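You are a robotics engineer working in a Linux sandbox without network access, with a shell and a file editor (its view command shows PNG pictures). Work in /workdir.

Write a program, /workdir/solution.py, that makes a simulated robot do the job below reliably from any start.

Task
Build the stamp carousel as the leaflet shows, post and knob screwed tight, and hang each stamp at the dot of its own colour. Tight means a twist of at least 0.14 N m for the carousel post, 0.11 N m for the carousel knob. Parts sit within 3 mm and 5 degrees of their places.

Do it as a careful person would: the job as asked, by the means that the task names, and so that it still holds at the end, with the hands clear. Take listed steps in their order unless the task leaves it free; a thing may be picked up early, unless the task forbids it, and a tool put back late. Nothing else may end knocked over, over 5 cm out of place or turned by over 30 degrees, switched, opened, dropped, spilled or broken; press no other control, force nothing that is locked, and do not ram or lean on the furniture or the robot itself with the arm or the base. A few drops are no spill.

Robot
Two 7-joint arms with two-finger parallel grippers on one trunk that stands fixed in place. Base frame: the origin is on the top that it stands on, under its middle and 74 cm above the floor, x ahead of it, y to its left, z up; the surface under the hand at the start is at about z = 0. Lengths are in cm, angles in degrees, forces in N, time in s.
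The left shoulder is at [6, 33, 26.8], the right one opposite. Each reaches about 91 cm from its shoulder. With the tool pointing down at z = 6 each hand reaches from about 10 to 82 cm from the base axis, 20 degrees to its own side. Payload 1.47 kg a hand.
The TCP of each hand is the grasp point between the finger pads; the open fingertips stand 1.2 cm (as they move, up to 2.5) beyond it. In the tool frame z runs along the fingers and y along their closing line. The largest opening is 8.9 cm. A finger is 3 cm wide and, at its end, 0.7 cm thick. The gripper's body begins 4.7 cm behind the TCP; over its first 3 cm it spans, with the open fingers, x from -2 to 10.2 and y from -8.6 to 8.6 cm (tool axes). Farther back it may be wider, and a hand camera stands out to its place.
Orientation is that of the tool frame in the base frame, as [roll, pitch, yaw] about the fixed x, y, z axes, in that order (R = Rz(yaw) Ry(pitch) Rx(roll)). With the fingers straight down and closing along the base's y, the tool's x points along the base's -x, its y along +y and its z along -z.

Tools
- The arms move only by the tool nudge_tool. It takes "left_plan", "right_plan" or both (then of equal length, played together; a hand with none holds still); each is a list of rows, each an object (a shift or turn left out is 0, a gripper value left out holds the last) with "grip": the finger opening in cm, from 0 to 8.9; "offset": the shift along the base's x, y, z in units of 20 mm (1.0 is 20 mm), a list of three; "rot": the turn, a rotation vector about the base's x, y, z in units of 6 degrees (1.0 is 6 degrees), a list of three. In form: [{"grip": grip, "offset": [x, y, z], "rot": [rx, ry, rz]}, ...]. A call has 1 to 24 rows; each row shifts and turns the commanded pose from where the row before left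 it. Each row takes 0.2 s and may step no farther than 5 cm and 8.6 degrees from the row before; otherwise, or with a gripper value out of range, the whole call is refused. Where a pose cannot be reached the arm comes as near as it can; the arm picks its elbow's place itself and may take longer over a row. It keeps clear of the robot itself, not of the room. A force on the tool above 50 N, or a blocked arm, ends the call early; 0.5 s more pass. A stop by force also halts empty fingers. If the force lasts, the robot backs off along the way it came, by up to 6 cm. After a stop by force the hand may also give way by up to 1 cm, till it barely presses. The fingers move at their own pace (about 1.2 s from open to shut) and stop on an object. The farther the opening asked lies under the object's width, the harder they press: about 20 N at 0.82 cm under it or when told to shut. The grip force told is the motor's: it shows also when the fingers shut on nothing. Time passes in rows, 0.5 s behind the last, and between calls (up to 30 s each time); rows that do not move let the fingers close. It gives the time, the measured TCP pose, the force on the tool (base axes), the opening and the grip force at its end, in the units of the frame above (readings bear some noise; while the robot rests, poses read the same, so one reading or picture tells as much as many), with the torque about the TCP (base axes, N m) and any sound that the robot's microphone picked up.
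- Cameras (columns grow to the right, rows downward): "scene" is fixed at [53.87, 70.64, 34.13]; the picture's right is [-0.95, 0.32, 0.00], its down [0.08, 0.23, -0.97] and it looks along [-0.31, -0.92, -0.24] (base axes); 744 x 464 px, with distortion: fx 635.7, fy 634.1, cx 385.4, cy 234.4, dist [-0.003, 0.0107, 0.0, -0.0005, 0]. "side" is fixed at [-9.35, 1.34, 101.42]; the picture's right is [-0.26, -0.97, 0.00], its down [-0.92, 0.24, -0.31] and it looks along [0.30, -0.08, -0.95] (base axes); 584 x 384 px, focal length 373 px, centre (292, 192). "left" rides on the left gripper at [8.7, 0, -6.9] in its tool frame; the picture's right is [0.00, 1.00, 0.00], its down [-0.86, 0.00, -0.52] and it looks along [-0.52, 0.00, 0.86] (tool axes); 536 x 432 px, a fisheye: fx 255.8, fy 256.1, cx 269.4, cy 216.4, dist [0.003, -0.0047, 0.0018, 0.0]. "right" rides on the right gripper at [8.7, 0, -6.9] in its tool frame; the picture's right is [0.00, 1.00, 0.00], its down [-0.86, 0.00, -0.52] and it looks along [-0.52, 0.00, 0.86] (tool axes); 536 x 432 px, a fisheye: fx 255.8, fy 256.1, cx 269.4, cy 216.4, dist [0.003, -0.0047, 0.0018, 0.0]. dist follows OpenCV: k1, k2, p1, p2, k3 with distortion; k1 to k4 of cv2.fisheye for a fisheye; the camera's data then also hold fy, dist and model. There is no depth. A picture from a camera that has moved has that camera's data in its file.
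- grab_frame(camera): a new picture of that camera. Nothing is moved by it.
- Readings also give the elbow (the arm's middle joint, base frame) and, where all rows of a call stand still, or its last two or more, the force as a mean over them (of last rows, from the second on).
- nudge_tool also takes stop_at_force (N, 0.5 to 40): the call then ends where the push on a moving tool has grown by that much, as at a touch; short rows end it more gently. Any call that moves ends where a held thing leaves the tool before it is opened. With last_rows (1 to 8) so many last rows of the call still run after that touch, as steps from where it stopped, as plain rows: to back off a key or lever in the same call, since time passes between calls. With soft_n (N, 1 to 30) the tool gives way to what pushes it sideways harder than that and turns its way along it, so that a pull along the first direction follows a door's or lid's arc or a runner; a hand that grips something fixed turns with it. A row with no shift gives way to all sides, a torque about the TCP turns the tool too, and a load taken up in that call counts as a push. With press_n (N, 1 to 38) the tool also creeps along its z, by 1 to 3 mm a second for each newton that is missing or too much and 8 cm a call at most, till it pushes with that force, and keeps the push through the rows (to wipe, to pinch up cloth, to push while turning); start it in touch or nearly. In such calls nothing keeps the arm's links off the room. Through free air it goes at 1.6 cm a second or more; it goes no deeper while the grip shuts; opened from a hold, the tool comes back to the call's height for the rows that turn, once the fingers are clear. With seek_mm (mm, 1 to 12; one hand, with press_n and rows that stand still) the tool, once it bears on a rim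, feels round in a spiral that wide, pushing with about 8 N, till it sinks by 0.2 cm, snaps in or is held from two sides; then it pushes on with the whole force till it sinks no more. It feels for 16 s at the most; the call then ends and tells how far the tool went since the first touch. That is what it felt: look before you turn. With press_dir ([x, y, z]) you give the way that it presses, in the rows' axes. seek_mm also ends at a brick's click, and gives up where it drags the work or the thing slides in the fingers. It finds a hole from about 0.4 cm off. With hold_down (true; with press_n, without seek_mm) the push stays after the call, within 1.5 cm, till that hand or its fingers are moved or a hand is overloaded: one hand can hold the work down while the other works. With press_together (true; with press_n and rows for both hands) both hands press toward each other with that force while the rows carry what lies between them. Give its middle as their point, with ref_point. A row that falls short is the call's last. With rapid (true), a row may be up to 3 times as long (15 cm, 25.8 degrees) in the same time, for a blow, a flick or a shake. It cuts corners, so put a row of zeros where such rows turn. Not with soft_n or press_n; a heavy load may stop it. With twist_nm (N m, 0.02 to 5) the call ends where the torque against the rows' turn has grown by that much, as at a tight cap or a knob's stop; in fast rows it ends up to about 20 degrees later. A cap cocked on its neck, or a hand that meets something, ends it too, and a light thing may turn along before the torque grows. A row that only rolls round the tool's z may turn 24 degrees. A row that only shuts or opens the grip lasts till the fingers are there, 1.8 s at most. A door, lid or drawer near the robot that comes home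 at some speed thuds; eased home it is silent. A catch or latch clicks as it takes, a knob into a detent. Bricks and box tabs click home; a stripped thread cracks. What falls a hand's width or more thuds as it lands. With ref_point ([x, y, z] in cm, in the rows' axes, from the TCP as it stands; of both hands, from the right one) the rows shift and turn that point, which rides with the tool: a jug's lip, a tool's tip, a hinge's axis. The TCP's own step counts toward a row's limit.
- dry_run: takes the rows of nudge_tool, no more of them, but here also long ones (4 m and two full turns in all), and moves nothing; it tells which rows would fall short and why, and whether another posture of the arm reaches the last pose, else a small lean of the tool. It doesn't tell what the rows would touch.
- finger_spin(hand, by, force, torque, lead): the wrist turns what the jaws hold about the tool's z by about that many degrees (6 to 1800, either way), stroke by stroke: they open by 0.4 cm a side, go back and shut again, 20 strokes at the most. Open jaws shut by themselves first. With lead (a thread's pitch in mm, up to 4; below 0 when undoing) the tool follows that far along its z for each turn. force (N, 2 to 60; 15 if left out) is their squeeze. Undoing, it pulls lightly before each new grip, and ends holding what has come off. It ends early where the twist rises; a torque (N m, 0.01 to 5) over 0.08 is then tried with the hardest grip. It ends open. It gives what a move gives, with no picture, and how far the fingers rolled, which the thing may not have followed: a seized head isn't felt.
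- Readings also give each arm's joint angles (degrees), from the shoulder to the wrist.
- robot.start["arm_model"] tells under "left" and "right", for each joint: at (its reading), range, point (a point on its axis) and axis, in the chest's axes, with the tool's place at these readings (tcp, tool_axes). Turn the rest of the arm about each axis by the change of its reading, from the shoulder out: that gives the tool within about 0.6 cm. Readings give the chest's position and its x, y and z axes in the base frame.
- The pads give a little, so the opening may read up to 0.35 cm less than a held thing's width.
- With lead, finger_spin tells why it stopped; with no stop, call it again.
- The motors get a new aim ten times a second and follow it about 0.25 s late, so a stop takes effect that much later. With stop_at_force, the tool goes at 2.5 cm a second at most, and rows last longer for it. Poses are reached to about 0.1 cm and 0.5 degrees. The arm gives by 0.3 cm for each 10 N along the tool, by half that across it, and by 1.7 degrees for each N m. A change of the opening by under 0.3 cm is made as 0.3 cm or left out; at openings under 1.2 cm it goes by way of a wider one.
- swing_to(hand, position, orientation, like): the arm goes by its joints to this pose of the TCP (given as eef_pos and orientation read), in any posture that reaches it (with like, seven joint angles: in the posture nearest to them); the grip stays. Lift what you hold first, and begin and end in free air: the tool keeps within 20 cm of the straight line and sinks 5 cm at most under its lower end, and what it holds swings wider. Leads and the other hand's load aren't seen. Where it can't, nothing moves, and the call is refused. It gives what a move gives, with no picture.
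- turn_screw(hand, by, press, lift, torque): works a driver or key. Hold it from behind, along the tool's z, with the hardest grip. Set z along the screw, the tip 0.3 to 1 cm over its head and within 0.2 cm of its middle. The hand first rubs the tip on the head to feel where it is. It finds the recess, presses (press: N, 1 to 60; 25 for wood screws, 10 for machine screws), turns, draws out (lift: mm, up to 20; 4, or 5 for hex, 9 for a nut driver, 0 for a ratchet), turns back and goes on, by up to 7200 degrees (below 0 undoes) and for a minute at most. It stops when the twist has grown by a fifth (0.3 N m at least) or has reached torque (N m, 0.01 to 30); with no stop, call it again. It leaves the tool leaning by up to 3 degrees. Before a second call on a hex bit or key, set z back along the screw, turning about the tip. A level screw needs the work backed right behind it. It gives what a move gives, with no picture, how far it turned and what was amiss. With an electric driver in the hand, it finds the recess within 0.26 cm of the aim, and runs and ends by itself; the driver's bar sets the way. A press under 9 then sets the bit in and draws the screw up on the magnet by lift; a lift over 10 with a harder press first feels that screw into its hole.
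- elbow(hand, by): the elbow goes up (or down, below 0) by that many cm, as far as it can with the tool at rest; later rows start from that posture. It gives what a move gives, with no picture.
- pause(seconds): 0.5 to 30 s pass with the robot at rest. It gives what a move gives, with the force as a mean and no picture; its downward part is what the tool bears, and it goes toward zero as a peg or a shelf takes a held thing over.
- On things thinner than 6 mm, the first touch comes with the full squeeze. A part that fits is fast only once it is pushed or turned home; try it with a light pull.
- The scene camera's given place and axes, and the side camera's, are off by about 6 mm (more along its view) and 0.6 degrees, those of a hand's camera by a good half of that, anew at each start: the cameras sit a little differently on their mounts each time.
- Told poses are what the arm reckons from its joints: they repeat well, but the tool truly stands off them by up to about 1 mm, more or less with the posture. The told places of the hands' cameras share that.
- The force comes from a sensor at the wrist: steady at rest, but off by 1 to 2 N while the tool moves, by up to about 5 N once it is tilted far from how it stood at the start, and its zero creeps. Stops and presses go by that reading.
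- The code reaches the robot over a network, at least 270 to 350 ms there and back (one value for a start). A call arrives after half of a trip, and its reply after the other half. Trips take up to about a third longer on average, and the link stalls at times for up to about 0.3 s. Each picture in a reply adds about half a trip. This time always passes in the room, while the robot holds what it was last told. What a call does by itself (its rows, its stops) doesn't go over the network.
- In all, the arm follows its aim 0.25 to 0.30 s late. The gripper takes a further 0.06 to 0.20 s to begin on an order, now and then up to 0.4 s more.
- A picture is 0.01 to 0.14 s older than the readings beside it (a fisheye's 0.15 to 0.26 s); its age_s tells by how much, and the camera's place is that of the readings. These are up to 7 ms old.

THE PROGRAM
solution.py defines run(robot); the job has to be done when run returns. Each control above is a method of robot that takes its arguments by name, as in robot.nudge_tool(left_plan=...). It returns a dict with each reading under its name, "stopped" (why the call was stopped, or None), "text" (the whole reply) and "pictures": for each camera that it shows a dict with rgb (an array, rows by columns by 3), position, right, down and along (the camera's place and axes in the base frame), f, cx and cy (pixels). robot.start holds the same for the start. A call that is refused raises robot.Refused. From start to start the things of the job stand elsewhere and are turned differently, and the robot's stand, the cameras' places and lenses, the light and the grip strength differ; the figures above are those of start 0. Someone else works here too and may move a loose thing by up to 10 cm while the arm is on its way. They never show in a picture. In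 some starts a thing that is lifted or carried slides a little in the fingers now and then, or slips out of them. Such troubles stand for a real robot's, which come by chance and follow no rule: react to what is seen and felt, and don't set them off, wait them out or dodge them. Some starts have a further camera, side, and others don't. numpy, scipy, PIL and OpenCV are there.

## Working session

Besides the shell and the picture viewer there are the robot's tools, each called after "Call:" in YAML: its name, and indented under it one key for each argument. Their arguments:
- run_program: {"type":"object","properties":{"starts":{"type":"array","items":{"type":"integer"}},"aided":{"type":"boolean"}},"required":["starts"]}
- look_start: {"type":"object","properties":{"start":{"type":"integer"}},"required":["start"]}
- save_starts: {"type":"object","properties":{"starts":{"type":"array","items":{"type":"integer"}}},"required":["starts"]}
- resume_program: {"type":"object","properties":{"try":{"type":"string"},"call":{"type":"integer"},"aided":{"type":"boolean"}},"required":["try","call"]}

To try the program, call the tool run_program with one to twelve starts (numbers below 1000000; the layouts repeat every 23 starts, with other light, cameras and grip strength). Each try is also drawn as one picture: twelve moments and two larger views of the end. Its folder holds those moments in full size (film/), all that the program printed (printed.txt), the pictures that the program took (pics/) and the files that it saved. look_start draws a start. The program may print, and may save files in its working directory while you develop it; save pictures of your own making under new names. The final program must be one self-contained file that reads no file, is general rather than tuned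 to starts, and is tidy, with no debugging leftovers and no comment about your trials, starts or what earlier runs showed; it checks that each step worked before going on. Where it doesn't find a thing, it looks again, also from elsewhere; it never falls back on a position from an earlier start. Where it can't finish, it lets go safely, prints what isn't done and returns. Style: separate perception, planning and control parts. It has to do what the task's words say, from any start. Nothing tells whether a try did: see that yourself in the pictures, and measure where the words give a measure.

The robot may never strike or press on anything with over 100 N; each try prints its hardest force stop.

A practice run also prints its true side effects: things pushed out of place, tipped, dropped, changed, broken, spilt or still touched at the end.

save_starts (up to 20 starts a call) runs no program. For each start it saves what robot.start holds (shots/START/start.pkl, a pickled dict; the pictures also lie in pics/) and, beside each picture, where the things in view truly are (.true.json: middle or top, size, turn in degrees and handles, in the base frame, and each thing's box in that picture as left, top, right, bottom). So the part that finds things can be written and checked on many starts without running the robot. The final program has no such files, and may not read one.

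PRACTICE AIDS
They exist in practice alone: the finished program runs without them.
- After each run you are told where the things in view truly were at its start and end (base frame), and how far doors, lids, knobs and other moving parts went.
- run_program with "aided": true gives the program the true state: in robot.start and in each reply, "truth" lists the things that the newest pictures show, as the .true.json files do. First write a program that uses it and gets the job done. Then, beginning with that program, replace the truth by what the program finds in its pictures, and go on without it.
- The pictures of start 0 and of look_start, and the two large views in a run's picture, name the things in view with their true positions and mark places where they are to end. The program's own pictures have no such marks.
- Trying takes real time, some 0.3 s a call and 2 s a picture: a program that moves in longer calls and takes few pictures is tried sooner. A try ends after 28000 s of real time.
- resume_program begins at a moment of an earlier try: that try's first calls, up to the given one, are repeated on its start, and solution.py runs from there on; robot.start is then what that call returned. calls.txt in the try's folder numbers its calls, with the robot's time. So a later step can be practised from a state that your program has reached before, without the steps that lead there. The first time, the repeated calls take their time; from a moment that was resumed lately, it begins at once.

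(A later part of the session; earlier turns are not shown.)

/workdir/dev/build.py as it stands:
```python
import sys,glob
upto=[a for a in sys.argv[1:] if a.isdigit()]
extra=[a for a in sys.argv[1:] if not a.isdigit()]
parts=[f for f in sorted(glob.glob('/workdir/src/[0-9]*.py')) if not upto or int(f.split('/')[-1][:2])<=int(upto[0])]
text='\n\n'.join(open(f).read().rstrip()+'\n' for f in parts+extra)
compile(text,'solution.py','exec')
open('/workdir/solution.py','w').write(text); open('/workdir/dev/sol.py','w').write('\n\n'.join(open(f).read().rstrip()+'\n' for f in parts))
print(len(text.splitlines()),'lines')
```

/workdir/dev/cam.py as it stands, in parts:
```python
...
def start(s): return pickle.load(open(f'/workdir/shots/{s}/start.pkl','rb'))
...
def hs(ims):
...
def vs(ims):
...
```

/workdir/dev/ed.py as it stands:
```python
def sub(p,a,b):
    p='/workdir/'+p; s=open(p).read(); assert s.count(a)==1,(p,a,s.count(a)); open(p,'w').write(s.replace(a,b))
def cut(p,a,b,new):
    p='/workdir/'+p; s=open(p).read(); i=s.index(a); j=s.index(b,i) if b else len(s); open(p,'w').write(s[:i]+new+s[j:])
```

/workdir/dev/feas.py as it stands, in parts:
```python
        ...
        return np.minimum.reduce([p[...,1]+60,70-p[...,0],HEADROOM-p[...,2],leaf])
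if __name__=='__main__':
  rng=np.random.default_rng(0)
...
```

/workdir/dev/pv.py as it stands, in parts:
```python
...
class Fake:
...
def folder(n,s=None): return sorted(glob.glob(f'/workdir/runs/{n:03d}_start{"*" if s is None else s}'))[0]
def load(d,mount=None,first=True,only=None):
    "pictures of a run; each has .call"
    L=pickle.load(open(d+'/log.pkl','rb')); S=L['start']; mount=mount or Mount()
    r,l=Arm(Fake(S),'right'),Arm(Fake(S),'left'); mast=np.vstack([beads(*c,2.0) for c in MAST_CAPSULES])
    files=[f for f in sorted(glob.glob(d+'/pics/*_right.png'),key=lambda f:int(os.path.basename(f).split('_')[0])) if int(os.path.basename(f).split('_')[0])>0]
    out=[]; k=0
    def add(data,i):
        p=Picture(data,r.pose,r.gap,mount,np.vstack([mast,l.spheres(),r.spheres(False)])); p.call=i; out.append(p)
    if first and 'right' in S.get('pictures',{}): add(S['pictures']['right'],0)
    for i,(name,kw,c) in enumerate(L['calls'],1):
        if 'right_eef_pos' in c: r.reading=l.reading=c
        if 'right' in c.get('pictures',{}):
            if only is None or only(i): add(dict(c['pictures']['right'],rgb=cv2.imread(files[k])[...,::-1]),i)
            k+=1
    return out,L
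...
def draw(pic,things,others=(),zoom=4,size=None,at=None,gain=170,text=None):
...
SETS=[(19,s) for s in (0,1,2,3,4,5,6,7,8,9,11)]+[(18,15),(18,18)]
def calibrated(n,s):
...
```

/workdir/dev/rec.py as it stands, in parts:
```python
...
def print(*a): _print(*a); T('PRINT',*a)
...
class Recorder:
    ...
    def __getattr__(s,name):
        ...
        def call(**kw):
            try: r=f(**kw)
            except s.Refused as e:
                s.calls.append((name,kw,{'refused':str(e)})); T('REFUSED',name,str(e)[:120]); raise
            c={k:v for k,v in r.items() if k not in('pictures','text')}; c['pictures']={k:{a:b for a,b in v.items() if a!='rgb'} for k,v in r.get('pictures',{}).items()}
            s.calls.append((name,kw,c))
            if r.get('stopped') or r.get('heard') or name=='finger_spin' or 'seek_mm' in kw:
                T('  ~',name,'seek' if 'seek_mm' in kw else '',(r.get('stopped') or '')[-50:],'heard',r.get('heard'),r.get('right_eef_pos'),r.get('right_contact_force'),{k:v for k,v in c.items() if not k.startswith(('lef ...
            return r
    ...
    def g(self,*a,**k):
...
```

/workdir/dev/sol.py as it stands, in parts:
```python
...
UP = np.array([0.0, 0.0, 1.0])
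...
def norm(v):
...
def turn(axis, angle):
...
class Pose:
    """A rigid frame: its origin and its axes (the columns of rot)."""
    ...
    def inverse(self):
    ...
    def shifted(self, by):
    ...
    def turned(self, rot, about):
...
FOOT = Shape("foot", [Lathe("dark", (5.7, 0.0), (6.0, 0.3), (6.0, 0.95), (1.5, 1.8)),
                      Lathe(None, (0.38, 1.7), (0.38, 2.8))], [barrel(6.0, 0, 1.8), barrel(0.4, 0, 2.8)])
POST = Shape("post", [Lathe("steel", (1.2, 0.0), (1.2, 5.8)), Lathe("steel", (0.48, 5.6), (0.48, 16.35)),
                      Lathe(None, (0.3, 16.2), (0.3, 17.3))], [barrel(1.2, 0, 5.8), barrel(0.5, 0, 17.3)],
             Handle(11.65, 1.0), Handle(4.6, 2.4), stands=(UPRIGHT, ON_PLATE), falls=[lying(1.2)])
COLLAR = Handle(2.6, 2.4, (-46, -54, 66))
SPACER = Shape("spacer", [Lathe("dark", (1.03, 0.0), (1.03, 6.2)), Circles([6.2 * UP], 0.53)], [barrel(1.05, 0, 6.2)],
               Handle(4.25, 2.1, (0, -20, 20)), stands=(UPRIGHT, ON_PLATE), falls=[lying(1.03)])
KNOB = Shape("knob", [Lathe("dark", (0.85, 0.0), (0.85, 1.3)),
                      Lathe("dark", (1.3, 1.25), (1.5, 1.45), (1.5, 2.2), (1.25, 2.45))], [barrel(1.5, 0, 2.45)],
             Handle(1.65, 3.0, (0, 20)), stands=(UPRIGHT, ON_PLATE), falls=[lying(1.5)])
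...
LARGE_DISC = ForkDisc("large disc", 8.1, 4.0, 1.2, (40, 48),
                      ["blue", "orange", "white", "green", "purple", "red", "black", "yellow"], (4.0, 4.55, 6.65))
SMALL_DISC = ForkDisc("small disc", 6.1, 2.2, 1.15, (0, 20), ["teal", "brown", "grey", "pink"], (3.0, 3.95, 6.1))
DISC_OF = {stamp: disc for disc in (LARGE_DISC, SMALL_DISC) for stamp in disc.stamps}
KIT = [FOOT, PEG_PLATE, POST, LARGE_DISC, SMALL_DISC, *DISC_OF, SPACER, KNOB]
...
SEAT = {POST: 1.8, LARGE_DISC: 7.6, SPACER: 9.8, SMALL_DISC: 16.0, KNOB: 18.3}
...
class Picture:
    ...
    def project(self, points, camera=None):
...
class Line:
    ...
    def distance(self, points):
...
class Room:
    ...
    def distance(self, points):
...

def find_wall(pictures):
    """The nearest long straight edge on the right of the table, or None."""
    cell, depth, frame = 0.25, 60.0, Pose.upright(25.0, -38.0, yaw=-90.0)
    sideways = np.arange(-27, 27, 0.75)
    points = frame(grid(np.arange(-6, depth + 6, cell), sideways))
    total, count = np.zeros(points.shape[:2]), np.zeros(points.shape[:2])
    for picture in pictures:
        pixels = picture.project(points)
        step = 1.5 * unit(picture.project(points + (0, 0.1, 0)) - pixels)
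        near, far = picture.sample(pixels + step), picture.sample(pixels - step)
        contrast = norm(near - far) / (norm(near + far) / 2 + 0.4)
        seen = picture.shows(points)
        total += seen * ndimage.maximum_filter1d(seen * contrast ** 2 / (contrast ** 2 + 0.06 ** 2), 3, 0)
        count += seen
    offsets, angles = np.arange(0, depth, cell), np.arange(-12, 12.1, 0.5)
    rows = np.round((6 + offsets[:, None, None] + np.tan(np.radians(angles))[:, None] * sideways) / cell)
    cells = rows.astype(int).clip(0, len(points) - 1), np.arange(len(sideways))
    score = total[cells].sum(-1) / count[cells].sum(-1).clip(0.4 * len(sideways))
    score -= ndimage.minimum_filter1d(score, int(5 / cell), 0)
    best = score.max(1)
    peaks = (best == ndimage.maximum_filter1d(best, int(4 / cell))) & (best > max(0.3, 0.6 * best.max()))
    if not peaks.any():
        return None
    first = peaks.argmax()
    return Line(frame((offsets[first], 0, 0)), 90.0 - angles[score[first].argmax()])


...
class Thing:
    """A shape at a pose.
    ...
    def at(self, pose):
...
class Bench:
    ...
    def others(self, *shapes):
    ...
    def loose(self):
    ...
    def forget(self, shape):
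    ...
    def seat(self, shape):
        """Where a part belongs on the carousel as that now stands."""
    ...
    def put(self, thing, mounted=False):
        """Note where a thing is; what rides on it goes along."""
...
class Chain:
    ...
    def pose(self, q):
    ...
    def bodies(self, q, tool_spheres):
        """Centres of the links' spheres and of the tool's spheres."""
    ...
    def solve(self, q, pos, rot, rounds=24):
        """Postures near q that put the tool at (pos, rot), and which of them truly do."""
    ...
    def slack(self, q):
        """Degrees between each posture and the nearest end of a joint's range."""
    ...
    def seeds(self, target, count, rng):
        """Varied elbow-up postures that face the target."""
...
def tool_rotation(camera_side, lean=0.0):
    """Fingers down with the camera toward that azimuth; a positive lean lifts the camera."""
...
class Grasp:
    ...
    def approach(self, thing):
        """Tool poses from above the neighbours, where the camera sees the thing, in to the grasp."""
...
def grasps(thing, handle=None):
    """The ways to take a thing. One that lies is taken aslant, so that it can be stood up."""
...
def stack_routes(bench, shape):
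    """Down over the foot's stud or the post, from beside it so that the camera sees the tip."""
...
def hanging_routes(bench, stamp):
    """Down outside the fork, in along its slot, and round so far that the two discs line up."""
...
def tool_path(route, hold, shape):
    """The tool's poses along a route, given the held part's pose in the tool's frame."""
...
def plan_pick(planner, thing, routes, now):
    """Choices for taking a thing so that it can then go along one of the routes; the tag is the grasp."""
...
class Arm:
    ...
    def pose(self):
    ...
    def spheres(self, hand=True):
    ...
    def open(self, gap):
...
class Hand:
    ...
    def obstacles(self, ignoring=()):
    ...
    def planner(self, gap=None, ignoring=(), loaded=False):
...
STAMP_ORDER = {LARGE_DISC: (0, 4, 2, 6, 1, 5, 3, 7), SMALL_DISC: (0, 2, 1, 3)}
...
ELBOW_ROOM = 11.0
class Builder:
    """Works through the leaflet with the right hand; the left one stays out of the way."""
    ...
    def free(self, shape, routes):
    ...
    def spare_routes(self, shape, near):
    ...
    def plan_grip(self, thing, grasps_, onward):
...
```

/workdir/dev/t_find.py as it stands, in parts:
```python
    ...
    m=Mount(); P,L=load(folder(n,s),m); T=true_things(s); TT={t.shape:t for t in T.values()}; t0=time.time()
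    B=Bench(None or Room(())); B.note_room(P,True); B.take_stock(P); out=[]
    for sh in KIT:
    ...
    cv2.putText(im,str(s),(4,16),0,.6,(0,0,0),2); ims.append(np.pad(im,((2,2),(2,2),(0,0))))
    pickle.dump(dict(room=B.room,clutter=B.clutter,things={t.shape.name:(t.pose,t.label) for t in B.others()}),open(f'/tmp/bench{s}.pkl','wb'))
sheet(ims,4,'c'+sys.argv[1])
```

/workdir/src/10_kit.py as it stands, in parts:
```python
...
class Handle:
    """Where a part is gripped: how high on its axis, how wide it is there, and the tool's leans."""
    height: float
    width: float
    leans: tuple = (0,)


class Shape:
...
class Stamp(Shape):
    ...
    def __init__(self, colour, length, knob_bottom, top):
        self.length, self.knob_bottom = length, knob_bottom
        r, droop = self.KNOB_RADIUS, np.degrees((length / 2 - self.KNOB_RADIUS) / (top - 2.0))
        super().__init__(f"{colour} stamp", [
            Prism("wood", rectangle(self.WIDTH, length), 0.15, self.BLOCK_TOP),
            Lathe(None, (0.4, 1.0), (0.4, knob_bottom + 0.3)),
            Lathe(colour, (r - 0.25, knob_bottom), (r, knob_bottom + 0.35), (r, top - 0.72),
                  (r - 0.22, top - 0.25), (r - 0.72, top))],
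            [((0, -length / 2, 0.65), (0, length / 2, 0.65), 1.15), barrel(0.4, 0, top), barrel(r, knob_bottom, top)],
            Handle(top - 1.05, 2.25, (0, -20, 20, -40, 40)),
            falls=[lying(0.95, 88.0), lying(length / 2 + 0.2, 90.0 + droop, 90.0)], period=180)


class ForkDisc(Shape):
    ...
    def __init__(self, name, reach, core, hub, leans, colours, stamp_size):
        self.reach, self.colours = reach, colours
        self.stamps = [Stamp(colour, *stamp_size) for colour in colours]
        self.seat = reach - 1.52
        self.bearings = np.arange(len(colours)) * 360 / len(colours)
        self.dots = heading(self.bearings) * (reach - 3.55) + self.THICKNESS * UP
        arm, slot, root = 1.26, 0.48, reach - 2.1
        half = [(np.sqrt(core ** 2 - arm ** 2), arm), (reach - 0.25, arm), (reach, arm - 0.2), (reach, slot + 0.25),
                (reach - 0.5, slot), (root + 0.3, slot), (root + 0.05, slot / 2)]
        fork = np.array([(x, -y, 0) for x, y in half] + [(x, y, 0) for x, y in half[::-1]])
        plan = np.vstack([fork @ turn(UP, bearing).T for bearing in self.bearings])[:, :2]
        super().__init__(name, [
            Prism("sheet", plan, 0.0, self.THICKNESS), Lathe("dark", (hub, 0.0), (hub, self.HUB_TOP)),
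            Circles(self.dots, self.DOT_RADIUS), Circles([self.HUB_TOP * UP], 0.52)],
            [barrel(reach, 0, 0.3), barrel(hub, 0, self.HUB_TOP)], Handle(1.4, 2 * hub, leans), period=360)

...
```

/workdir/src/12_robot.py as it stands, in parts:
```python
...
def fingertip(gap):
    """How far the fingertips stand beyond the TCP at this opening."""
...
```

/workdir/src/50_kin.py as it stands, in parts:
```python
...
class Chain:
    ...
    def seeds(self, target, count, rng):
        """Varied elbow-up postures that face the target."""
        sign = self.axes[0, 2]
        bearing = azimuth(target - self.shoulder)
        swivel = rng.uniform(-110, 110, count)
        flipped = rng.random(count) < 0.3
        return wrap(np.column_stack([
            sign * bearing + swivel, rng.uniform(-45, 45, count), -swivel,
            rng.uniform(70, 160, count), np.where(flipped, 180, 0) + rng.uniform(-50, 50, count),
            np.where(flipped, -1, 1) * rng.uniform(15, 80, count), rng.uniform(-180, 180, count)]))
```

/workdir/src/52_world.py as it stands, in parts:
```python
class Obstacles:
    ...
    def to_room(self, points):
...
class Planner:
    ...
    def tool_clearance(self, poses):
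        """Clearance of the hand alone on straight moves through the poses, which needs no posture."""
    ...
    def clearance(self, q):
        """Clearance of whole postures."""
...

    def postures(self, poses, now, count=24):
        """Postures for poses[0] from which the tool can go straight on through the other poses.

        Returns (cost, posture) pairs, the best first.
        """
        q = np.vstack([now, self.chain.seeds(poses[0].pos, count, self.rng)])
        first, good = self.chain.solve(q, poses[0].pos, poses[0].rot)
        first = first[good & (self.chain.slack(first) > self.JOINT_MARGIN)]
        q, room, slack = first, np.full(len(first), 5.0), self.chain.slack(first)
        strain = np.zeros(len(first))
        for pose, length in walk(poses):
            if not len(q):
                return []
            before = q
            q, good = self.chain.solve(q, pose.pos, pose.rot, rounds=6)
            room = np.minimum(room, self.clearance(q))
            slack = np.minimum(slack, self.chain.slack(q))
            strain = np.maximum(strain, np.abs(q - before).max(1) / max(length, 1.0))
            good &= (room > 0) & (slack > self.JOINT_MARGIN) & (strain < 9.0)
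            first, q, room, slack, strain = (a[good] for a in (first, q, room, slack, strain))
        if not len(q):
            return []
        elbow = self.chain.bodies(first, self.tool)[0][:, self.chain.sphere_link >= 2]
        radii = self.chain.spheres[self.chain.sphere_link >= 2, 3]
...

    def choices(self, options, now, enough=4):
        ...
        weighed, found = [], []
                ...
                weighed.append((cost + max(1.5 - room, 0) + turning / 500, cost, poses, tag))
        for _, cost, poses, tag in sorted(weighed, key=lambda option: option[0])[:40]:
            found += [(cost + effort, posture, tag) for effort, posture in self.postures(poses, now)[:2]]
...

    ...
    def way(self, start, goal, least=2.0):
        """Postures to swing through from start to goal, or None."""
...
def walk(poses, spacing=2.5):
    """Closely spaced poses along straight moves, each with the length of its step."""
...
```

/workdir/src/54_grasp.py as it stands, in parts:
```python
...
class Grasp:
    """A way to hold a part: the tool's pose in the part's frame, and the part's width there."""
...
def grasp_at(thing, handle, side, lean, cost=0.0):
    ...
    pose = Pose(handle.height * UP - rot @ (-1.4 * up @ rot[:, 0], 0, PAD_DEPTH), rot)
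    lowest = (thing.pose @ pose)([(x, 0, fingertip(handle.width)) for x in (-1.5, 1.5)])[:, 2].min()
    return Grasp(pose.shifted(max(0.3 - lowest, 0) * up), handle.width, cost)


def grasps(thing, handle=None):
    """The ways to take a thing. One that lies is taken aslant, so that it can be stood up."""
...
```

```bash
cd /workdir/dev
(python3 t_find.py 0 7 > /tmp/a.txt 2>&1 & python3 t_find.py 7 13 > /tmp/b.txt 2>&1; wait; cat /tmp/a.txt /tmp/b.txt | cut -c1-40)
cat > t_plan.py <<'E'
from pv import *
BY={s.name:s for s in KIT}
def builder(n,s):
    L=pickle.load(open(folder(n,s)+'/log.pkl','rb')); b=Builder(Fake(L['start'])); last=[c for _,_,c in L['calls'] if 'right_eef_pos' in c][-1]
    b.arm.reading=b.idle.arm.reading=last; d=pickle.load(open(f'/tmp/bench{s}.pkl','rb')); B=b.bench; B.room,B.clutter=d['room'],d['clutter']
    for k,(p,l) in d['things'].items(): B.put(Thing(BY[k],p,label=l))
    return b
def desc(g): return '%d/%d'%(round(g.pose.yaw),round(np.degrees(np.arcsin(g.pose.rot[2,0]))))
if __name__=='__main__':
  for n,s in SETS[int(sys.argv[1]):int(sys.argv[2])]:
    b=builder(n,s); B=b.bench; out=[]; t0=time.time(); now=b.arm.joints
    def pick(shape,routes):
        global now
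        pl=b.hand.planner(shape.handle.width+1.7,[shape]); ch=plan_pick(pl,B.things[shape],b.free(shape,routes),now)
        if not ch: return '%s NONE(%d)'%(shape.name[:5],len(b.free(shape,routes)))
        w=b.hand.planner(shape.handle.width+1.7).way(now,ch[0][1]); now=ch[0][1]
        return '%s %s %.1f%s'%(shape.name[:3],desc(ch[0][2]),ch[0][0],'' if w and len(w)<4 else ' way%s'%(w and len(w)))
    c=B.things[FOOT].pose.pos
    for sh in B.loose():
        p=B.things[sh].pose(sh.hull)
        if norm((p[p[:,2]>3.5]-c)[:,:2]).min(initial=99)<ELBOW_ROOM and sh is not POST:
            r=b.spare_routes(sh,B.things[sh].pose.pos); out.append('aside:'+pick(sh,r)); B.put(B.things[sh].at(r[0][-1]))
    for sh in [POST,LARGE_DISC,*[LARGE_DISC.stamps[k] for k in STAMP_ORDER[LARGE_DISC]],SPACER,SMALL_DISC,KNOB,*SMALL_DISC.stamps]:
        out.append(pick(sh,stack_routes(B,sh) if sh in SEAT else hanging_routes(B,sh))); B.forget(sh); B.put(Thing(sh,B.seat(sh)),True)
        if sh is POST:
            t=B.things[POST]; sw=lambda g,a:g.turned(turn(UP,-a),t.pose.pos)
            ch=b.plan_grip(t,grasps(t,COLLAR),lambda g:[sw(g,12),sw(g,24)]); out.append('collar '+(desc(ch[0][2])+' %.1f'%ch[0][0] if ch else 'NONE'))
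    print(s,'%.0fs'%(time.time()-t0),' | '.join(out))
E
(python3 t_plan.py 0 7 > /tmp/a.txt 2>&1 & python3 t_plan.py 7 13 > /tmp/b.txt 2>&1; wait; cat /tmp/a.txt /tmp/b.txt)
```

```text
Traceback (most recent call last):
  File "/workdir/dev/t_find.py", line 5,
    B=Bench(None or Room(())); B.note_ro
                               ^^^^^^^^^
AttributeError: 'Bench' object has no at
Traceback (most recent call last):
  File "/workdir/dev/t_find.py", line 5,
    B=Bench(None or Room(())); B.note_ro
                               ^^^^^^^^^
AttributeError: 'Bench' object has no at
0 13s aside:blu 0/0 2.4 | pos -105/0 1.2 | collar 105/-46 1.3 | lar 45/40 3.2 | blu -15/0 4.0 | pur -15/0 6.0 way4 | whi 30/0 6.7 | bla 15/0 3.4 way4 | ora -150/0 2.9 | red -15/0 3.6 | gre -15/0 2.8 | yel -15/0 3.6 | spa 165/0 1.7 | sma -90/0 3.1 way4 | kno -120/0 4.2 way4 | tea 0/0 2.6 | bro 150/0 5.4 | grey  NONE(1) | pin 180/0 5.0 way4
1 9s aside:gre 0/0 2.5 | pos -15/0 1.2 | collar 120/-46 1.4 | lar 75/40 3.1 | blu -15/0 4.5 | pur -15/0 3.9 | white NONE(1) | bla -15/0 3.4 | ora 150/0 3.7 | red 15/0 3.7 | gre -15/0 4.4 | yel 15/0 3.2 | spa 0/0 1.8 | sma -75/0 2.1 | kno 15/0 2.0 | tea 180/0 2.5 | bro -30/0 6.6 | gre 180/0 2.9 | pin 0/0 3.0
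2 10s pos 150/0 1.1 | collar 90/-46 1.5 | lar -150/40 2.4 | blu -15/0 4.0 | pur -150/0 5.4 way5 | white NONE(1) | bla 15/0 3.2 | ora 150/0 2.9 | red -150/0 3.4 | gre 15/0 4.6 | yel 15/0 3.1 | spa 180/0 5.4 | sma -60/0 3.1 way4 | knob NONE(18) | tea 0/0 2.8 way4 | bro 0/0 3.6 way4 | gre -150/0 6.8 | pin 150/0 8.1
3 11s pos 135/0 1.8 | collar 60/-46 1.4 | lar 75/40 4.6 | blu 15/0 5.0 | pur -15/0 7.2 | whi -45/0 7.8 way4 | bla -15/0 3.7 way4 | ora -15/0 5.6 | red 15/0 5.4 way4 | gre 150/0 6.7 | yel -150/0 3.5 | spa 150/0 2.7 | small NONE(1) | kno 150/0 5.7 way4 | tea 0/0 4.2 | bro 0/0 4.0 | gre 150/0 8.5 | pin 180/0 3.7 way5
4 12s pos 135/0 1.6 | collar 75/-46 1.4 | lar -45/40 2.2 | blu 15/0 5.1 | pur -15/0 9.7 way4 | whi -135/0 6.2 way4 | bla 15/0 3.2 way4 | ora -30/0 5.8 | red 15/0 4.4 | gre 15/0 4.3 | yel -15/0 2.9 | spa -15/-20 7.0 way5 | sma 60/0 2.9 way4 | knob NONE(18) | tea 0/0 4.3 | bro 180/0 2.8 | gre 0/0 3.3 | pin 180/0 3.3
5 9s pos 180/0 1.1 | collar 105/-46 1.3 | lar -135/40 2.1 | blu -15/0 3.8 | pur 15/0 5.8 way4 | white NONE(1) | bla 15/0 3.4 | ora -150/0 2.4 | red -15/0 3.4 | gre -15/0 4.6 | yel -15/0 2.7 | spa 90/0 1.8 | sma 150/0 2.0 | kno 165/0 4.1 | tea 180/0 3.1 way4 | brown NONE(1) | gre -15/0 2.8 | pin -15/0 5.2
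6 9s aside:tea 0/0 1.2 | pos 180/0 1.1 | collar 90/-46 1.4 | lar 135/40 2.4 | blu -15/0 4.6 | pur -150/0 5.5 | white NONE(1) | bla 15/0 4.1 way4 | ora 150/0 3.3 | red 15/0 4.2 | gre -15/0 2.7 | yel 15/0 5.2 | spa 0/0 1.7 | sma 15/0 2.2 | kno -165/0 3.4 | tea 180/0 2.8 | brown NONE(1) | gre 0/0 2.5 | pin 180/0 4.3
7 13s aside:blu 180/0 2.7 | pos 150/0 2.1 | collar 90/-46 1.3 | lar -150/40 2.2 | blu 15/0 2.6 | pur -30/0 7.7 | whi -15/0 6.1 | bla 15/0 4.5 way4 | ora 15/0 8.0 | red -15/0 5.5 | gre -15/0 5.8 | yello NONE(1) | spa -60/0 5.1 way4 | sma -75/0 2.8 | kno -75/0 5.8 | tea -15/0 5.4 way5 | bro 180/0 4.6 way4 | gre 180/0 4.1 | pin -165/0 5.2 way5
8 10s aside:spa 150/-20 5.4 | pos 150/0 1.0 | collar 105/-46 1.3 | lar -150/40 2.0 | blu -15/0 4.9 way4 | pur -15/0 5.2 way4 | white NONE(1) | bla 15/0 3.3 | ora -30/0 3.1 | red 15/0 3.9 | gre 15/0 4.9 way4 | yel 150/0 3.5 | spa 45/0 3.0 way4 | sma 150/0 2.9 way4 | kno -60/20 3.8 | tea 180/0 2.2 | bro 15/0 7.4 | gre 0/0 3.7 | pink  NONE(1)
9 11s pos 180/0 1.1 | collar 90/-46 1.4 | lar -150/40 2.0 | blu 30/0 4.5 | pur -150/0 6.3 way4 | whi -150/0 5.9 way4 | bla -15/0 3.3 way4 | ora -15/0 2.9 | red 60/0 5.0 | gre -15/0 4.9 way4 | yel 15/0 3.2 way4 | spa 0/0 2.3 | sma 90/0 2.3 | kno -165/0 4.8 | tea 0/0 2.7 | bro 180/0 4.3 | gre -15/0 3.6 | pin -15/0 6.4
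11 11s aside:tea 180/0 4.1 | aside:spa -30/0 4.3 way5 | pos -30/0 3.2 way5 | collar 45/-46 1.2 | lar 60/40 4.1 | blu 15/0 3.1 | purpl NONE(1) | whi -15/0 6.1 | bla -15/0 4.3 | orang NONE(1) | red -30/0 5.2 | gre 15/0 5.1 | yel 15/0 6.5 | spa -150/0 3.6 way5 | sma 150/0 3.3 | kno 165/0 5.6 way4 | tea 0/0 4.2 | bro 0/0 2.7 | gre -15/0 6.3 | pin 180/0 5.1 way4
15 13s aside:blu 0/0 1.2 | aside:tea 0/0 3.6 | aside:spa -90/0 1.6 | pos -105/0 1.1 | collar 60/-46 1.3 | lar -15/40 2.7 | blu -15/0 2.9 | pur 15/0 5.6 | whi 30/0 3.9 | bla 150/0 6.1 | ora -150/0 6.8 | red -15/0 5.2 | gre -15/0 4.8 | yel 30/0 5.3 | spa 45/0 2.5 way5 | sma -105/0 2.2 | kno 90/0 5.6 | tea 0/0 2.9 | brown NONE(1) | gre 30/0 8.3 way4 | pin 0/0 3.1 way5
18 10s aside:gre 180/0 1.5 | pos 105/0 1.2 | collar 30/-46 1.6 | lar -150/40 2.4 | blu 15/0 4.7 way4 | pur -150/0 5.8 way4 | whi 15/0 5.7 | bla 15/0 3.6 way4 | ora 150/0 2.8 | red 15/0 3.5 | gre -15/0 3.7 | yel 15/0 4.7 | spa -165/0 2.5 | sma 135/0 3.7 | knob NONE(18) | tea 15/0 3.3 way4 | bro -15/0 5.1 way4 | gre -150/0 6.1 way4 | pin -30/0 5.6
```

```bash
cd /workdir/dev && sed -i 's/B.note_room(P,True)/B.note_wall(P)/' t_find.py && (python3 t_find.py 0 7 > /tmp/a.txt 2>&1 & python3 t_find.py 7 13 > /tmp/b.txt 2>&1; wait; cat /tmp/a.txt /tmp/b.txt | cut -c1-40 | tr '\n' ';'); cat > t.py <<'E'
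from t_plan import *
def why(pl,poses):
    ch=pl.chain; q=ch.seeds(poses[0].pos,200,pl.rng); q,g=ch.solve(q,poses[0].pos,poses[0].rot); n=[g.sum()]; q=q[g]; q=q[ch.slack(q)>7]; n.append(len(q)); fail={}
    for pose,l in walk(poses):
        if not len(q): break
        b=q; q,g=ch.solve(q,pose.pos,pose.rot,rounds=6); c=pl.clearance(q); st=np.abs(q-b).max(1)/max(l,1)
        for k,m in dict(ik=~g,clear=c<=0,slack=ch.slack(q)<7,strain=st>9).items(): fail[k]=fail.get(k,0)+int(m.sum())
        q=q[g&(c>0)&(ch.slack(q)>7)&(st<9)]
    return n,fail,len(q),'tool %.1f'%pl.tool_clearance(poses)
for s,name in ((1,'white stamp'),(2,'knob'),(3,'small disc'),(5,'brown stamp')):
    b=builder(19,s); B=b.bench; sh=BY[name]
    for x in (POST,LARGE_DISC,*([SPACER,SMALL_DISC] if name[0] in 'kb' else [])): B.forget(x); B.put(Thing(x,B.seat(x)),True)
    t=B.things[sh]; r=(stack_routes(B,sh) if sh in SEAT else hanging_routes(B,sh)); pl=b.hand.planner(sh.handle.width+1.7,[sh]); print(s,name,t.pose.pos,t.pose.yaw,'to',r[0][-1].pos,r[0][-1].yaw)
    for g in grasps(t):
        if round(g.pose.yaw)%90 in(15,) and g.pose.tilt>179: print('  ',desc(g),why(pl,g.approach(t)),why(pl,tool_path(r[0],g.pose.inverse(),sh)))
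print(pl.chain.low,pl.chain.high)
E
python3 t.py
```

```text
0 36s 54.0 foo 94!!0.2,0 peg 74 pos 69 l;1 37s 54.2 foo 96!!0.2,0 peg 73 pos 61 l;2 40s 50.5 foo 95 peg 81 pos 64 lar 70 s;3 35s 53.3 foo 95 peg 71 pos 67 lar 72 s;4 40s 53.9 foo 95 peg 72 pos 62 lar 62 s;5 34s 52.5 foo 95 peg 76 pos 65 lar 67 s;6 31s 51.7 foo 96 peg 77 pos 58 lar 65 s;7 34s 51.3 foo 94 peg 78 pos 69 lar 71!!;8 35s 51.7 foo 95 peg 70 pos 68 lar 71 s;9 39s 50.7 foo 92 peg 75 pos 63 lar 60 s;11 38s 54.1 foo 93 peg 72 pos 61 lar 66!;15 38s 50.2 foo 94 peg 75 pos 67 lar 68!;18 35s 50.6 foo 95 peg 76 pos 64 lar 67 ;1 white stamp [  6.63 -22.9    0.  ] 41.0275857534524 to [31.12  3.04  3.27] 89.99999999999999
   15/0 ([np.int64(200), 30], {'ik': 0, 'clear': 30, 'slack': 0, 'strain': 0}, 0, 'tool -0.9') ([np.int64(200), 175], {'ik': 0, 'clear': 12, 'slack': 4, 'strain': 0}, 159, 'tool 0.0')
   105/0 ([np.int64(200), 26], {'ik': 0, 'clear': 26, 'slack': 0, 'strain': 0}, 0, 'tool -0.8') ([np.int64(200), 180], {'ik': 0, 'clear': 172, 'slack': 8, 'strain': 0}, 0, 'tool -0.1')
   -165/0 ([np.int64(200), 37], {'ik': 0, 'clear': 37, 'slack': 0, 'strain': 0}, 0, 'tool -2.6') ([np.int64(200), 180], {'ik': 0, 'clear': 178, 'slack': 2, 'strain': 0}, 0, 'tool -0.2')
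   -75/0 ([np.int64(200), 34], {'ik': 0, 'clear': 34, 'slack': 0, 'strain': 0}, 0, 'tool -0.8') ([np.int64(200), 170], {'ik': 0, 'clear': 162, 'slack': 10, 'strain': 0}, 0, 'tool -0.1')
2 knob [23.28 -2.22  0.  ] -0.015476862487015205 to [32.85 -4.4  18.3 ] 0.0
   15/0 ([np.int64(200), 169], {'ik': 0, 'clear': 169, 'slack': 1, 'strain': 0}, 0, 'tool -2.5') ([np.int64(200), 149], {'ik': 0, 'clear': 65, 'slack': 3, 'strain': 0}, 81, 'tool 1.5')
   105/0 ([np.int64(200), 171], {'ik': 0, 'clear': 171, 'slack': 0, 'strain': 0}, 0, 'tool -1.5') ([np.int64(200), 169], {'ik': 0, 'clear': 89, 'slack': 0, 'strain': 0}, 80, 'tool 1.5')
   -165/0 ([np.int64(200), 160], {'ik': 0, 'clear': 160, 'slack': 0, 'strain': 0}, 0, 'tool -1.8') ([np.int64(200), 146], {'ik': 0, 'clear': 62, 'slack': 7, 'strain': 0}, 77, 'tool 1.5')
   -75/0 ([np.int64(200), 154], {'ik': 0, 'clear': 154, 'slack': 0, 'strain': 0}, 0, 'tool -1.5') ([np.int64(200), 161], {'ik': 0, 'clear': 62, 'slack': 3, 'strain': 0}, 96, 'tool 1.5')
3 small disc [ 44.33 -42.31   0.  ] -111.4093667471667 to [ 33.68 -24.85  16.  ] 0.0
   15/0 ([np.int64(200), 191], {'ik': 1, 'clear': 13, 'slack': 0, 'strain': 11}, 167, 'tool 2.3') ([np.int64(200), 160], {'ik': 0, 'clear': 19, 'slack': 6, 'strain': 0}, 135, 'tool 1.1')
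   105/0 ([np.int64(200), 180], {'ik': 0, 'clear': 11, 'slack': 0, 'strain': 8}, 161, 'tool 2.0') ([np.int64(200), 159], {'ik': 0, 'clear': 28, 'slack': 4, 'strain': 0}, 127, 'tool 1.1')
   -165/0 ([np.int64(200), 181], {'ik': 0, 'clear': 15, 'slack': 0, 'strain': 5}, 161, 'tool 2.3') ([np.int64(200), 124], {'ik': 0, 'clear': 18, 'slack': 5, 'strain': 0}, 101, 'tool 1.1')
   -75/0 ([np.int64(200), 102], {'ik': 0, 'clear': 12, 'slack': 17, 'strain': 4}, 72, 'tool 2.3') ([np.int64(200), 156], {'ik': 0, 'clear': 26, 'slack': 4, 'strain': 0}, 126, 'tool 1.1')
5 brown stamp [ 22.41 -39.65   0.  ] -177.10123107863916 to [35.39 -5.46 12.27] 89.99999999999999
   15/0 ([np.int64(200), 40], {'ik': 0, 'clear': 40, 'slack': 0, 'strain': 0}, 0, 'tool 2.7') ([np.int64(200), 169], {'ik': 0, 'clear': 18, 'slack': 1, 'strain': 0}, 150, 'tool 0.1')
   105/0 ([np.int64(200), 33], {'ik': 0, 'clear': 33, 'slack': 0, 'strain': 0}, 0, 'tool -1.3') ([np.int64(200), 157], {'ik': 0, 'clear': 35, 'slack': 4, 'strain': 0}, 118, 'tool 0.1')
   -165/0 ([np.int64(200), 30], {'ik': 0, 'clear': 30, 'slack': 0, 'strain': 0}, 0, 'tool 2.7') ([np.int64(200), 163], {'ik': 0, 'clear': 21, 'slack': 1, 'strain': 0}, 141, 'tool 0.1')
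   -75/0 ([np.int64(200), 42], {'ik': 0, 'clear': 42, 'slack': 0, 'strain': 0}, 0, 'tool 3.2') ([np.int64(200), 151], {'ik': 0, 'clear': 28, 'slack': 3, 'strain': 0}, 120, 'tool 0.1')
[-175. -116. -175.   -3. -175.  -95. -175.] [175. 118. 175. 181. 175. 178. 175.]
```

```bash
cd /workdir/dev && cat > t.py <<'E'
from t_plan import *
b=builder(19,5); B=b.bench; B.things={}; pl=b.hand.planner(4.0); ch=pl.chain
def comp(q):
    link,r=ch.sphere_link,ch.spheres[:,3]; arm,tool=ch.bodies(q,pl.tool); arm,tool=arm[0],tool[0]; o={}
    for a in range(5):
        o['t%d'%a]=(norm(arm[link==a][:,None]-tool)-r[link==a,None]-pl.tool[:,3]).min()
    for a in range(3):
        for c in (4,5,6): 
            if c-a>=3: o['%d%d'%(a,c)]=(norm(arm[link==a][:,None]-arm[link==c])-r[link==a,None]-r[link==c]).min()
    o['tab']=(arm[:,2]-r)[link>=2].min(); o['wall']=(pl.obstacles.to_room(arm)-r)[link>=2].min()
    return ' '.join('%s %.1f'%kv for kv in sorted(o.items(),key=lambda kv:kv[1])[:3])
for d in (10,12,14,16,18,20):
  for lean,side in ((0,0),(20,180),(-20,0),(40,180),(-40,0),(20,0),(-20,180)):
    p=Pose(np.array([6+d,-33,7.35]),tool_rotation(side,lean)); q,g=ch.solve(ch.seeds(p.pos,400,pl.rng),p.pos,p.rot); q=q[g]; q=q[ch.slack(q)>2]
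    if not len(q): print(d,lean,side,'none'); continue
    c=pl.clearance(q); i=np.argmax(np.minimum(c,ch.slack(q)-7)); print(d,lean,side,len(q),(c>0).sum(),'c %.1f'%c[i],q[i].round(),comp(q[i]))
E
python3 t.py
```

```text
10 0 0 85 0 c -2.2 [ -33.  -31.   20.  172. -163.  -38.  151.] t1 -1.4 t0 -1.1 26 -0.8
10 20 180 88 0 c -3.2 [-52. -94.  71. 176.  56. 109. 129.] t1 -2.4 25 -2.0 t0 -1.9
10 -20 0 106 17 c 0.6 [  77.   78. -102.  167. -124.  -81.   93.] t1 1.4 t0 2.6 16 4.0
10 40 180 302 97 c 1.1 [-132.  -32.  125.  146. -159.  -59.  -30.] t1 1.9 t2 2.1 t0 2.4
10 -40 0 365 215 c 2.2 [ 148.   23. -144.  167.   11.   73.  -11.] t0 3.0 t1 5.6 wall 6.9
10 20 0 none
10 -20 180 none
12 0 0 90 0 c -0.2 [ -34.  -25.   23.  169. -163.  -36.  154.] t1 0.6 26 0.7 t0 0.8
12 20 180 287 0 c -1.3 [-43. -63.  57. 175.  42.  82. 145.] t1 -0.5 t0 -0.1 25 0.6
12 -20 0 330 161 c 2.5 [  77.   69.  -99.  162. -126.  -75.  101.] t1 3.3 t0 4.5 wall 5.6
12 40 180 289 153 c 2.4 [-135.  -33.  128.  141. -159.  -61.  -30.] t2 3.2 t1 3.8 t0 4.2
12 -40 0 370 247 c 4.1 [-136.  -33.  128.  141. -160.  -61.  151.] t0 4.9 t2 7.5 wall 7.8
12 20 0 none
12 -20 180 none
14 0 0 97 40 c 1.3 [ -35.  -20.   26.  165. -164.  -35.  156.] 26 2.1 t1 2.6 t0 2.8
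14 20 180 320 136 c 0.6 [-112.  -16.  105.  150. -164.  -47.  -22.] t1 1.4 t0 1.8 t2 1.9
14 -20 0 346 190 c 4.4 [  74.   25.  -85.  151. -154.  -50.  144.] t1 5.2 t0 6.5 wall 7.3
14 40 180 285 144 c 3.8 [  39.   33.  -46.  137. -162.  -62.  -25.] t1 4.6 t0 6.1 wall 8.4
14 -40 0 376 236 c 5.0 [-56. -19.  59. 159.  14.  73. -14.] 25 5.9 t0 6.9 t2 7.9
14 20 0 none
14 -20 180 none
16 0 0 101 57 c 3.2 [ 140.   16. -148.  161. -165.  -34.  158.] t1 4.0 t0 4.8 16 5.0
16 20 180 301 146 c 2.6 [-27. -35.  31. 171.  18.  62. 165.] t1 3.4 t0 3.7 25 5.4
16 -20 0 358 197 c 5.0 [  59.   17.  -66.  146. -163.  -48.  158.] t1 7.3 t0 8.5 wall 8.7
16 40 180 250 134 c 5.0 [-145.  -34.  138.  132. -162.  -64.  -24.] t2 6.8 wall 7.1 t1 7.7
16 -40 0 380 257 c 5.0 [-63. -15.  65. 156.  12.  72. -12.] 25 6.5 t0 8.9 t2 8.9
16 20 0 39 0 c -0.2 [ -11.  -39.    1.  176. -170.  -23.  162.] 16 0.6 26 0.8 t1 1.0
16 -20 180 41 0 c -3.2 [ 19. -40.  -2. 177. 162. -24.  32.] t0 -2.4 16 -0.9 t1 -0.6
18 0 0 124 68 c 4.9 [ 129.   14. -137.  157. -163.  -34.  157.] t1 5.7 16 6.5 t0 6.8
18 20 180 317 169 c 4.6 [-36. -32.  41. 167.  22.  61. 162.] t1 5.4 25 5.5 t0 5.6
18 -20 0 368 207 c 5.0 [-26. -28.  29. 167.  15.  59. -12.] 25 6.9 26 8.9 wall 9.8
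18 40 180 222 113 c 5.0 [  39.   40.  -48.  129. -158.  -68.  -29.] wall 8.0 t1 8.5 t4 9.4
18 -40 0 377 267 c 5.0 [-70. -10.  71. 152.   8.  72.  -8.] 25 7.3 wall 9.1 t2 10.2
18 20 0 75 23 c 1.1 [ -13.  -33.    2.  173. -166.  -21.  156.] 26 1.9 16 2.5 t1 3.0
18 -20 180 77 0 c -1.2 [ 23. -34.  -5. 174. 156. -22.  40.] t0 -0.4 16 0.8 t1 0.9
20 0 0 229 78 c 5.3 [ 100.   21. -114.  155. -148.  -38.  139.] wall 6.9 t1 7.2 16 7.8
20 20 180 318 182 c 5.0 [ 139.   27. -135.  163.   21.   60.  163.] t1 6.6 wall 7.6 t0 7.6
20 -20 0 377 238 c 5.0 [-30. -24.  33. 164.  14.  58. -12.] 25 7.5 wall 9.8 26 10.3
20 40 180 194 88 c 5.0 [  30.   38.  -38.  123. -163.  -68.  -22.] wall 8.7 t4 9.4 t1 10.8
20 -40 0 383 282 c 5.0 [-92.  -3.  93. 148.   2.  72.  -2.] wall 7.2 25 7.9 t2 11.3
20 20 0 105 58 c 2.7 [ -13.  -27.    3.  169. -165.  -19.  157.] 26 3.5 16 4.2 t1 5.0
20 -20 180 83 43 c 0.8 [ -25.  -29.    7.  171. -151.  -20.  -43.] t0 1.6 26 2.1 t1 2.6
```

```bash
cd /workdir/dev && python3 - <<'E'
from ed import *
sub('src/52_world.py','key=lambda option: option[0])[:40]:','key=lambda option: option[0]):')
sub('src/52_world.py','now, count=24)','now, count=48)')
sub('src/50_kin.py','rng.random(count) < 0.3','np.arange(count) % 2 == 1')
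E
cd .. && python3 dev/build.py dev/rec.py && cd dev && (python3 t_plan.py 0 7 > /tmp/a.txt 2>&1 & python3 t_plan.py 7 13 > /tmp/b.txt 2>&1; wait; cat /tmp/a.txt /tmp/b.txt | tr '|' '\n' | grep -E "^[0-9]|NONE|None|/-?[24]0 " | grep -v lar | tr '\n' '|' | sed 's/|\([0-9]\)/\n\1/g')
```

```text
2124 lines
0 13s aside:blu 0/0 2.6 | grey  NONE(1) 
1 14s aside:gre 0/0 2.5 | white NONE(1) 
2 12s pos 150/0 1.1 | white NONE(1) | knob NONE(18) 
3 15s pos 135/0 1.6 
4 14s pos 135/0 1.6 | spa 0/-20 7.1 way4 | knob NONE(18) 
5 11s pos 180/0 1.1 | white NONE(1) | brown NONE(1) 
6 11s aside:tea 0/0 1.2 | white NONE(1) | brown NONE(1) 
7 12s aside:blu 180/0 2.7 | orang NONE(1) | yello NONE(1) 
8 15s aside:spa -165/-20 5.1 | white NONE(1) | kno -60/20 4.3 | pin 30/0 9.9 wayNone
9 15s pos 180/0 1.1 
11 13s aside:tea 0/0 4.3 | purpl NONE(1) | orang NONE(1) 
15 16s aside:blu 0/0 1.2 | brown NONE(1) 
18 12s aside:gre 180/0 1.6 | knob NONE(18) |
```

```bash
cd /workdir/dev && python3 - <<'E'
from ed import *
K='src/10_kit.py'
sub(K,'''    """Where a part is gripped: how high on its axis, how wide it is there, and the tool's leans."""''','''    """Where a part is gripped: how high on its axis, how wide it is there, the tool's leans, and
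    the least height for the fingertips."""''')
sub(K,'    leans: tuple = (0,)\n','    leans: tuple = (0,)\n    floor: float = 0.3\n')
sub(K,'2.25, (0, -20, 20, -40, 40)),','2.25, (0, -20, 20, -40, 40), knob_bottom + 0.5),')
sub(K,'Handle(1.4, 2 * hub, leans)','Handle(1.4, 2 * hub, leans, 0.5)')
cut('src/54_grasp.py','    lowest = ','def grasps','''    corners = [(x, 0, fingertip(handle.width)) for x in (-1.5, 1.5)]
    lowest = (pose if thing.stands else thing.pose @ pose)(corners)[:, 2].min()
    return Grasp(pose.shifted(max((handle.floor if thing.stands else 0.3) - lowest, 0) * up), handle.width, cost)


''')
sub('dev/t_plan.py',"        if not ch: return '%s NONE(%d)'%(shape.name[:5],len(b.free(shape,routes)))","""        if not ch:
            ch=plan_pick(pl,B.things[shape],b.free(shape,b.spare_routes(shape,B.things[shape].pose.pos)),now)
            return '%s NONE at %s d%.0f wall %.0f -> %s'%(shape.name[:5],B.things[shape].pose.pos[:2].round(),norm(B.things[shape].pose.pos-(6,-33,0)),B.room.walls[0].distance(B.things[shape].pose.pos),desc(ch[0][2]) if ch else 'NEVER')""")
E
cd .. && python3 dev/build.py dev/rec.py && cd dev && (python3 t_plan.py 0 7 > /tmp/a.txt 2>&1 & python3 t_plan.py 7 13 > /tmp/b.txt 2>&1; wait; cat /tmp/a.txt /tmp/b.txt | tr '|' '\n' | grep -E "^[0-9]|NONE|None|/-?[24]0 " | grep -v lar | tr '\n' '|' | sed 's/|\([0-9]\)/\n\1/g')
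```

```text
2127 lines
0 14s aside:blu 0/0 2.5 | grey  NONE at [8. 1.] d34 wall 54 -> NEVER 
1 13s aside:gre 0/0 2.5 | whi 15/-40 7.7 way4 
2 13s pos 150/0 1.1 | whi 15/-20 5.9 | knob NONE at [23. -2.] d35 wall 45 -> NEVER | gre -165/-20 4.6 way4 | pin 180/-20 5.2
3 12s pos 135/0 1.6 
4 13s pos 135/0 1.6 | spa 0/-20 6.8 way4 | knob NONE at [ 25. -19.] d24 wall 47 -> NEVER 
5 11s pos 180/0 1.1 | whi -30/-20 6.0 | bro 0/20 4.8 
6 10s aside:tea 0/0 1.2 | whi 0/-20 5.9 | yel 0/-20 3.7 | bro -165/-40 7.7 
7 15s aside:blu 180/0 2.7 | ora -75/-20 9.0 | yello NONE at [11.  0.] d34 wall 64 -> 180/0 
8 14s aside:spa -165/-20 5.1 | whi 45/-40 6.8 | kno -60/20 4.1 | pin 15/-20 8.3
9 14s pos 180/0 1.1 
11 14s aside:tea 0/0 4.2 | pur 75/-20 10.9 way4 | ora -15/-20 7.3 
15 14s aside:blu 0/0 1.2 | bro 180/-40 6.5 way4 | gre 180/-20 7.4 
18 12s aside:gre 180/0 1.5 | knob NONE at [20. -7.] d30 wall 38 -> NEVER | pin 0/0 4.7 wayNone|
```

```bash
cd /workdir/dev && cat > t.py <<'E'
from t_plan import *
for n,s in ((19,2),(19,4),(18,18)):
    b=builder(n,s); B=b.bench
    for x in [POST,LARGE_DISC,*LARGE_DISC.stamps,SPACER,SMALL_DISC]: B.forget(x); B.put(Thing(x,B.seat(x)),True)
    t=B.things[KNOB]; pl=b.hand.planner(4.7,[KNOB]); print(s,sorted((round(float(norm((o.pose.pos-t.pose.pos)[:2])),1),o.shape.name) for o in B.others(KNOB))[:4])
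    print([round(float(pl.tool_clearance(g.approach(t))),1) for g in grasps(t)][::2])
ims=[]
for n,s,ks in ((19,0,(1,4,5)),(19,7,(4,5))):
    P,T=calibrated(n,s)
    for k in ks:
        p=P[k]; c=p.project(np.array([3.,0,7])); im=draw(p,[],size=150,zoom=2,at=(3,0,7)); o=np.round(c-75)
        for z,col in ((10,(0,255,0)),):
            for x in range(-8,11,2):
                for y in (-4,-2,0,2,4): cv2.circle(im,tuple(int(v) for v in (p.project(np.array([x,y,z]))-o)*2),2 if x==0 or y==0 else 1,col,-1)
        ims.append(im)
from cam import grid as G,sideview
S=start(0)['pictures']['scene']; ims=[hs(ims),hs([G(S,(0,0,9),(-1,0,0),(0,0,-1),26,20,20,step=2),G(start(7)['pictures']['scene'],(0,0,9),(-1,0,0),(0,0,-1),26,20,20,step=2)])]
cv2.imwrite('/workdir/v/a.png',vs(ims))
E
python3 t.py
```

```text
2 [(3.7, 'purple stamp'), (5.5, 'green stamp'), (8.4, 'red stamp'), (9.8, 'foot')]
[-2.5, -2.5, -2.1, -2.3, -2.3, -2.2, -1.8, -1.5, -1.9, -1.7, -1.8, -1.8, -1.8, -1.8, -2.1, -2.3, -2.3, -2.2, -1.8, -1.5, -1.9, -2.5, -2.5, -2.7]
4 [(5.3, 'purple stamp'), (6.8, 'green stamp'), (7.9, 'teal stamp'), (8.2, 'grey stamp')]
[-2.5, -2.5, -0.7, -1.2, -1.9, -1.4, -1.4, -1.9, -0.8, -0.4, -1.0, -1.2, -1.1, -0.5, -0.7, -1.2, -1.9, -1.4, -1.4, -1.9, -0.8, -2.5, -2.5, -2.5]
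18 [(5.5, 'red stamp'), (6.0, 'purple stamp'), (10.3, 'black stamp'), (10.9, 'green stamp')]
[-2.5, -2.5, -2.5, -2.5, -2.1, -1.2, -1.9, -1.4, -1.4, -1.5, -1.6, -0.7, -0.9, -1.4, -1.4, -1.1, -0.4, -1.2, -1.9, -1.4, -1.4, -1.5, -1.6, -1.3]
```

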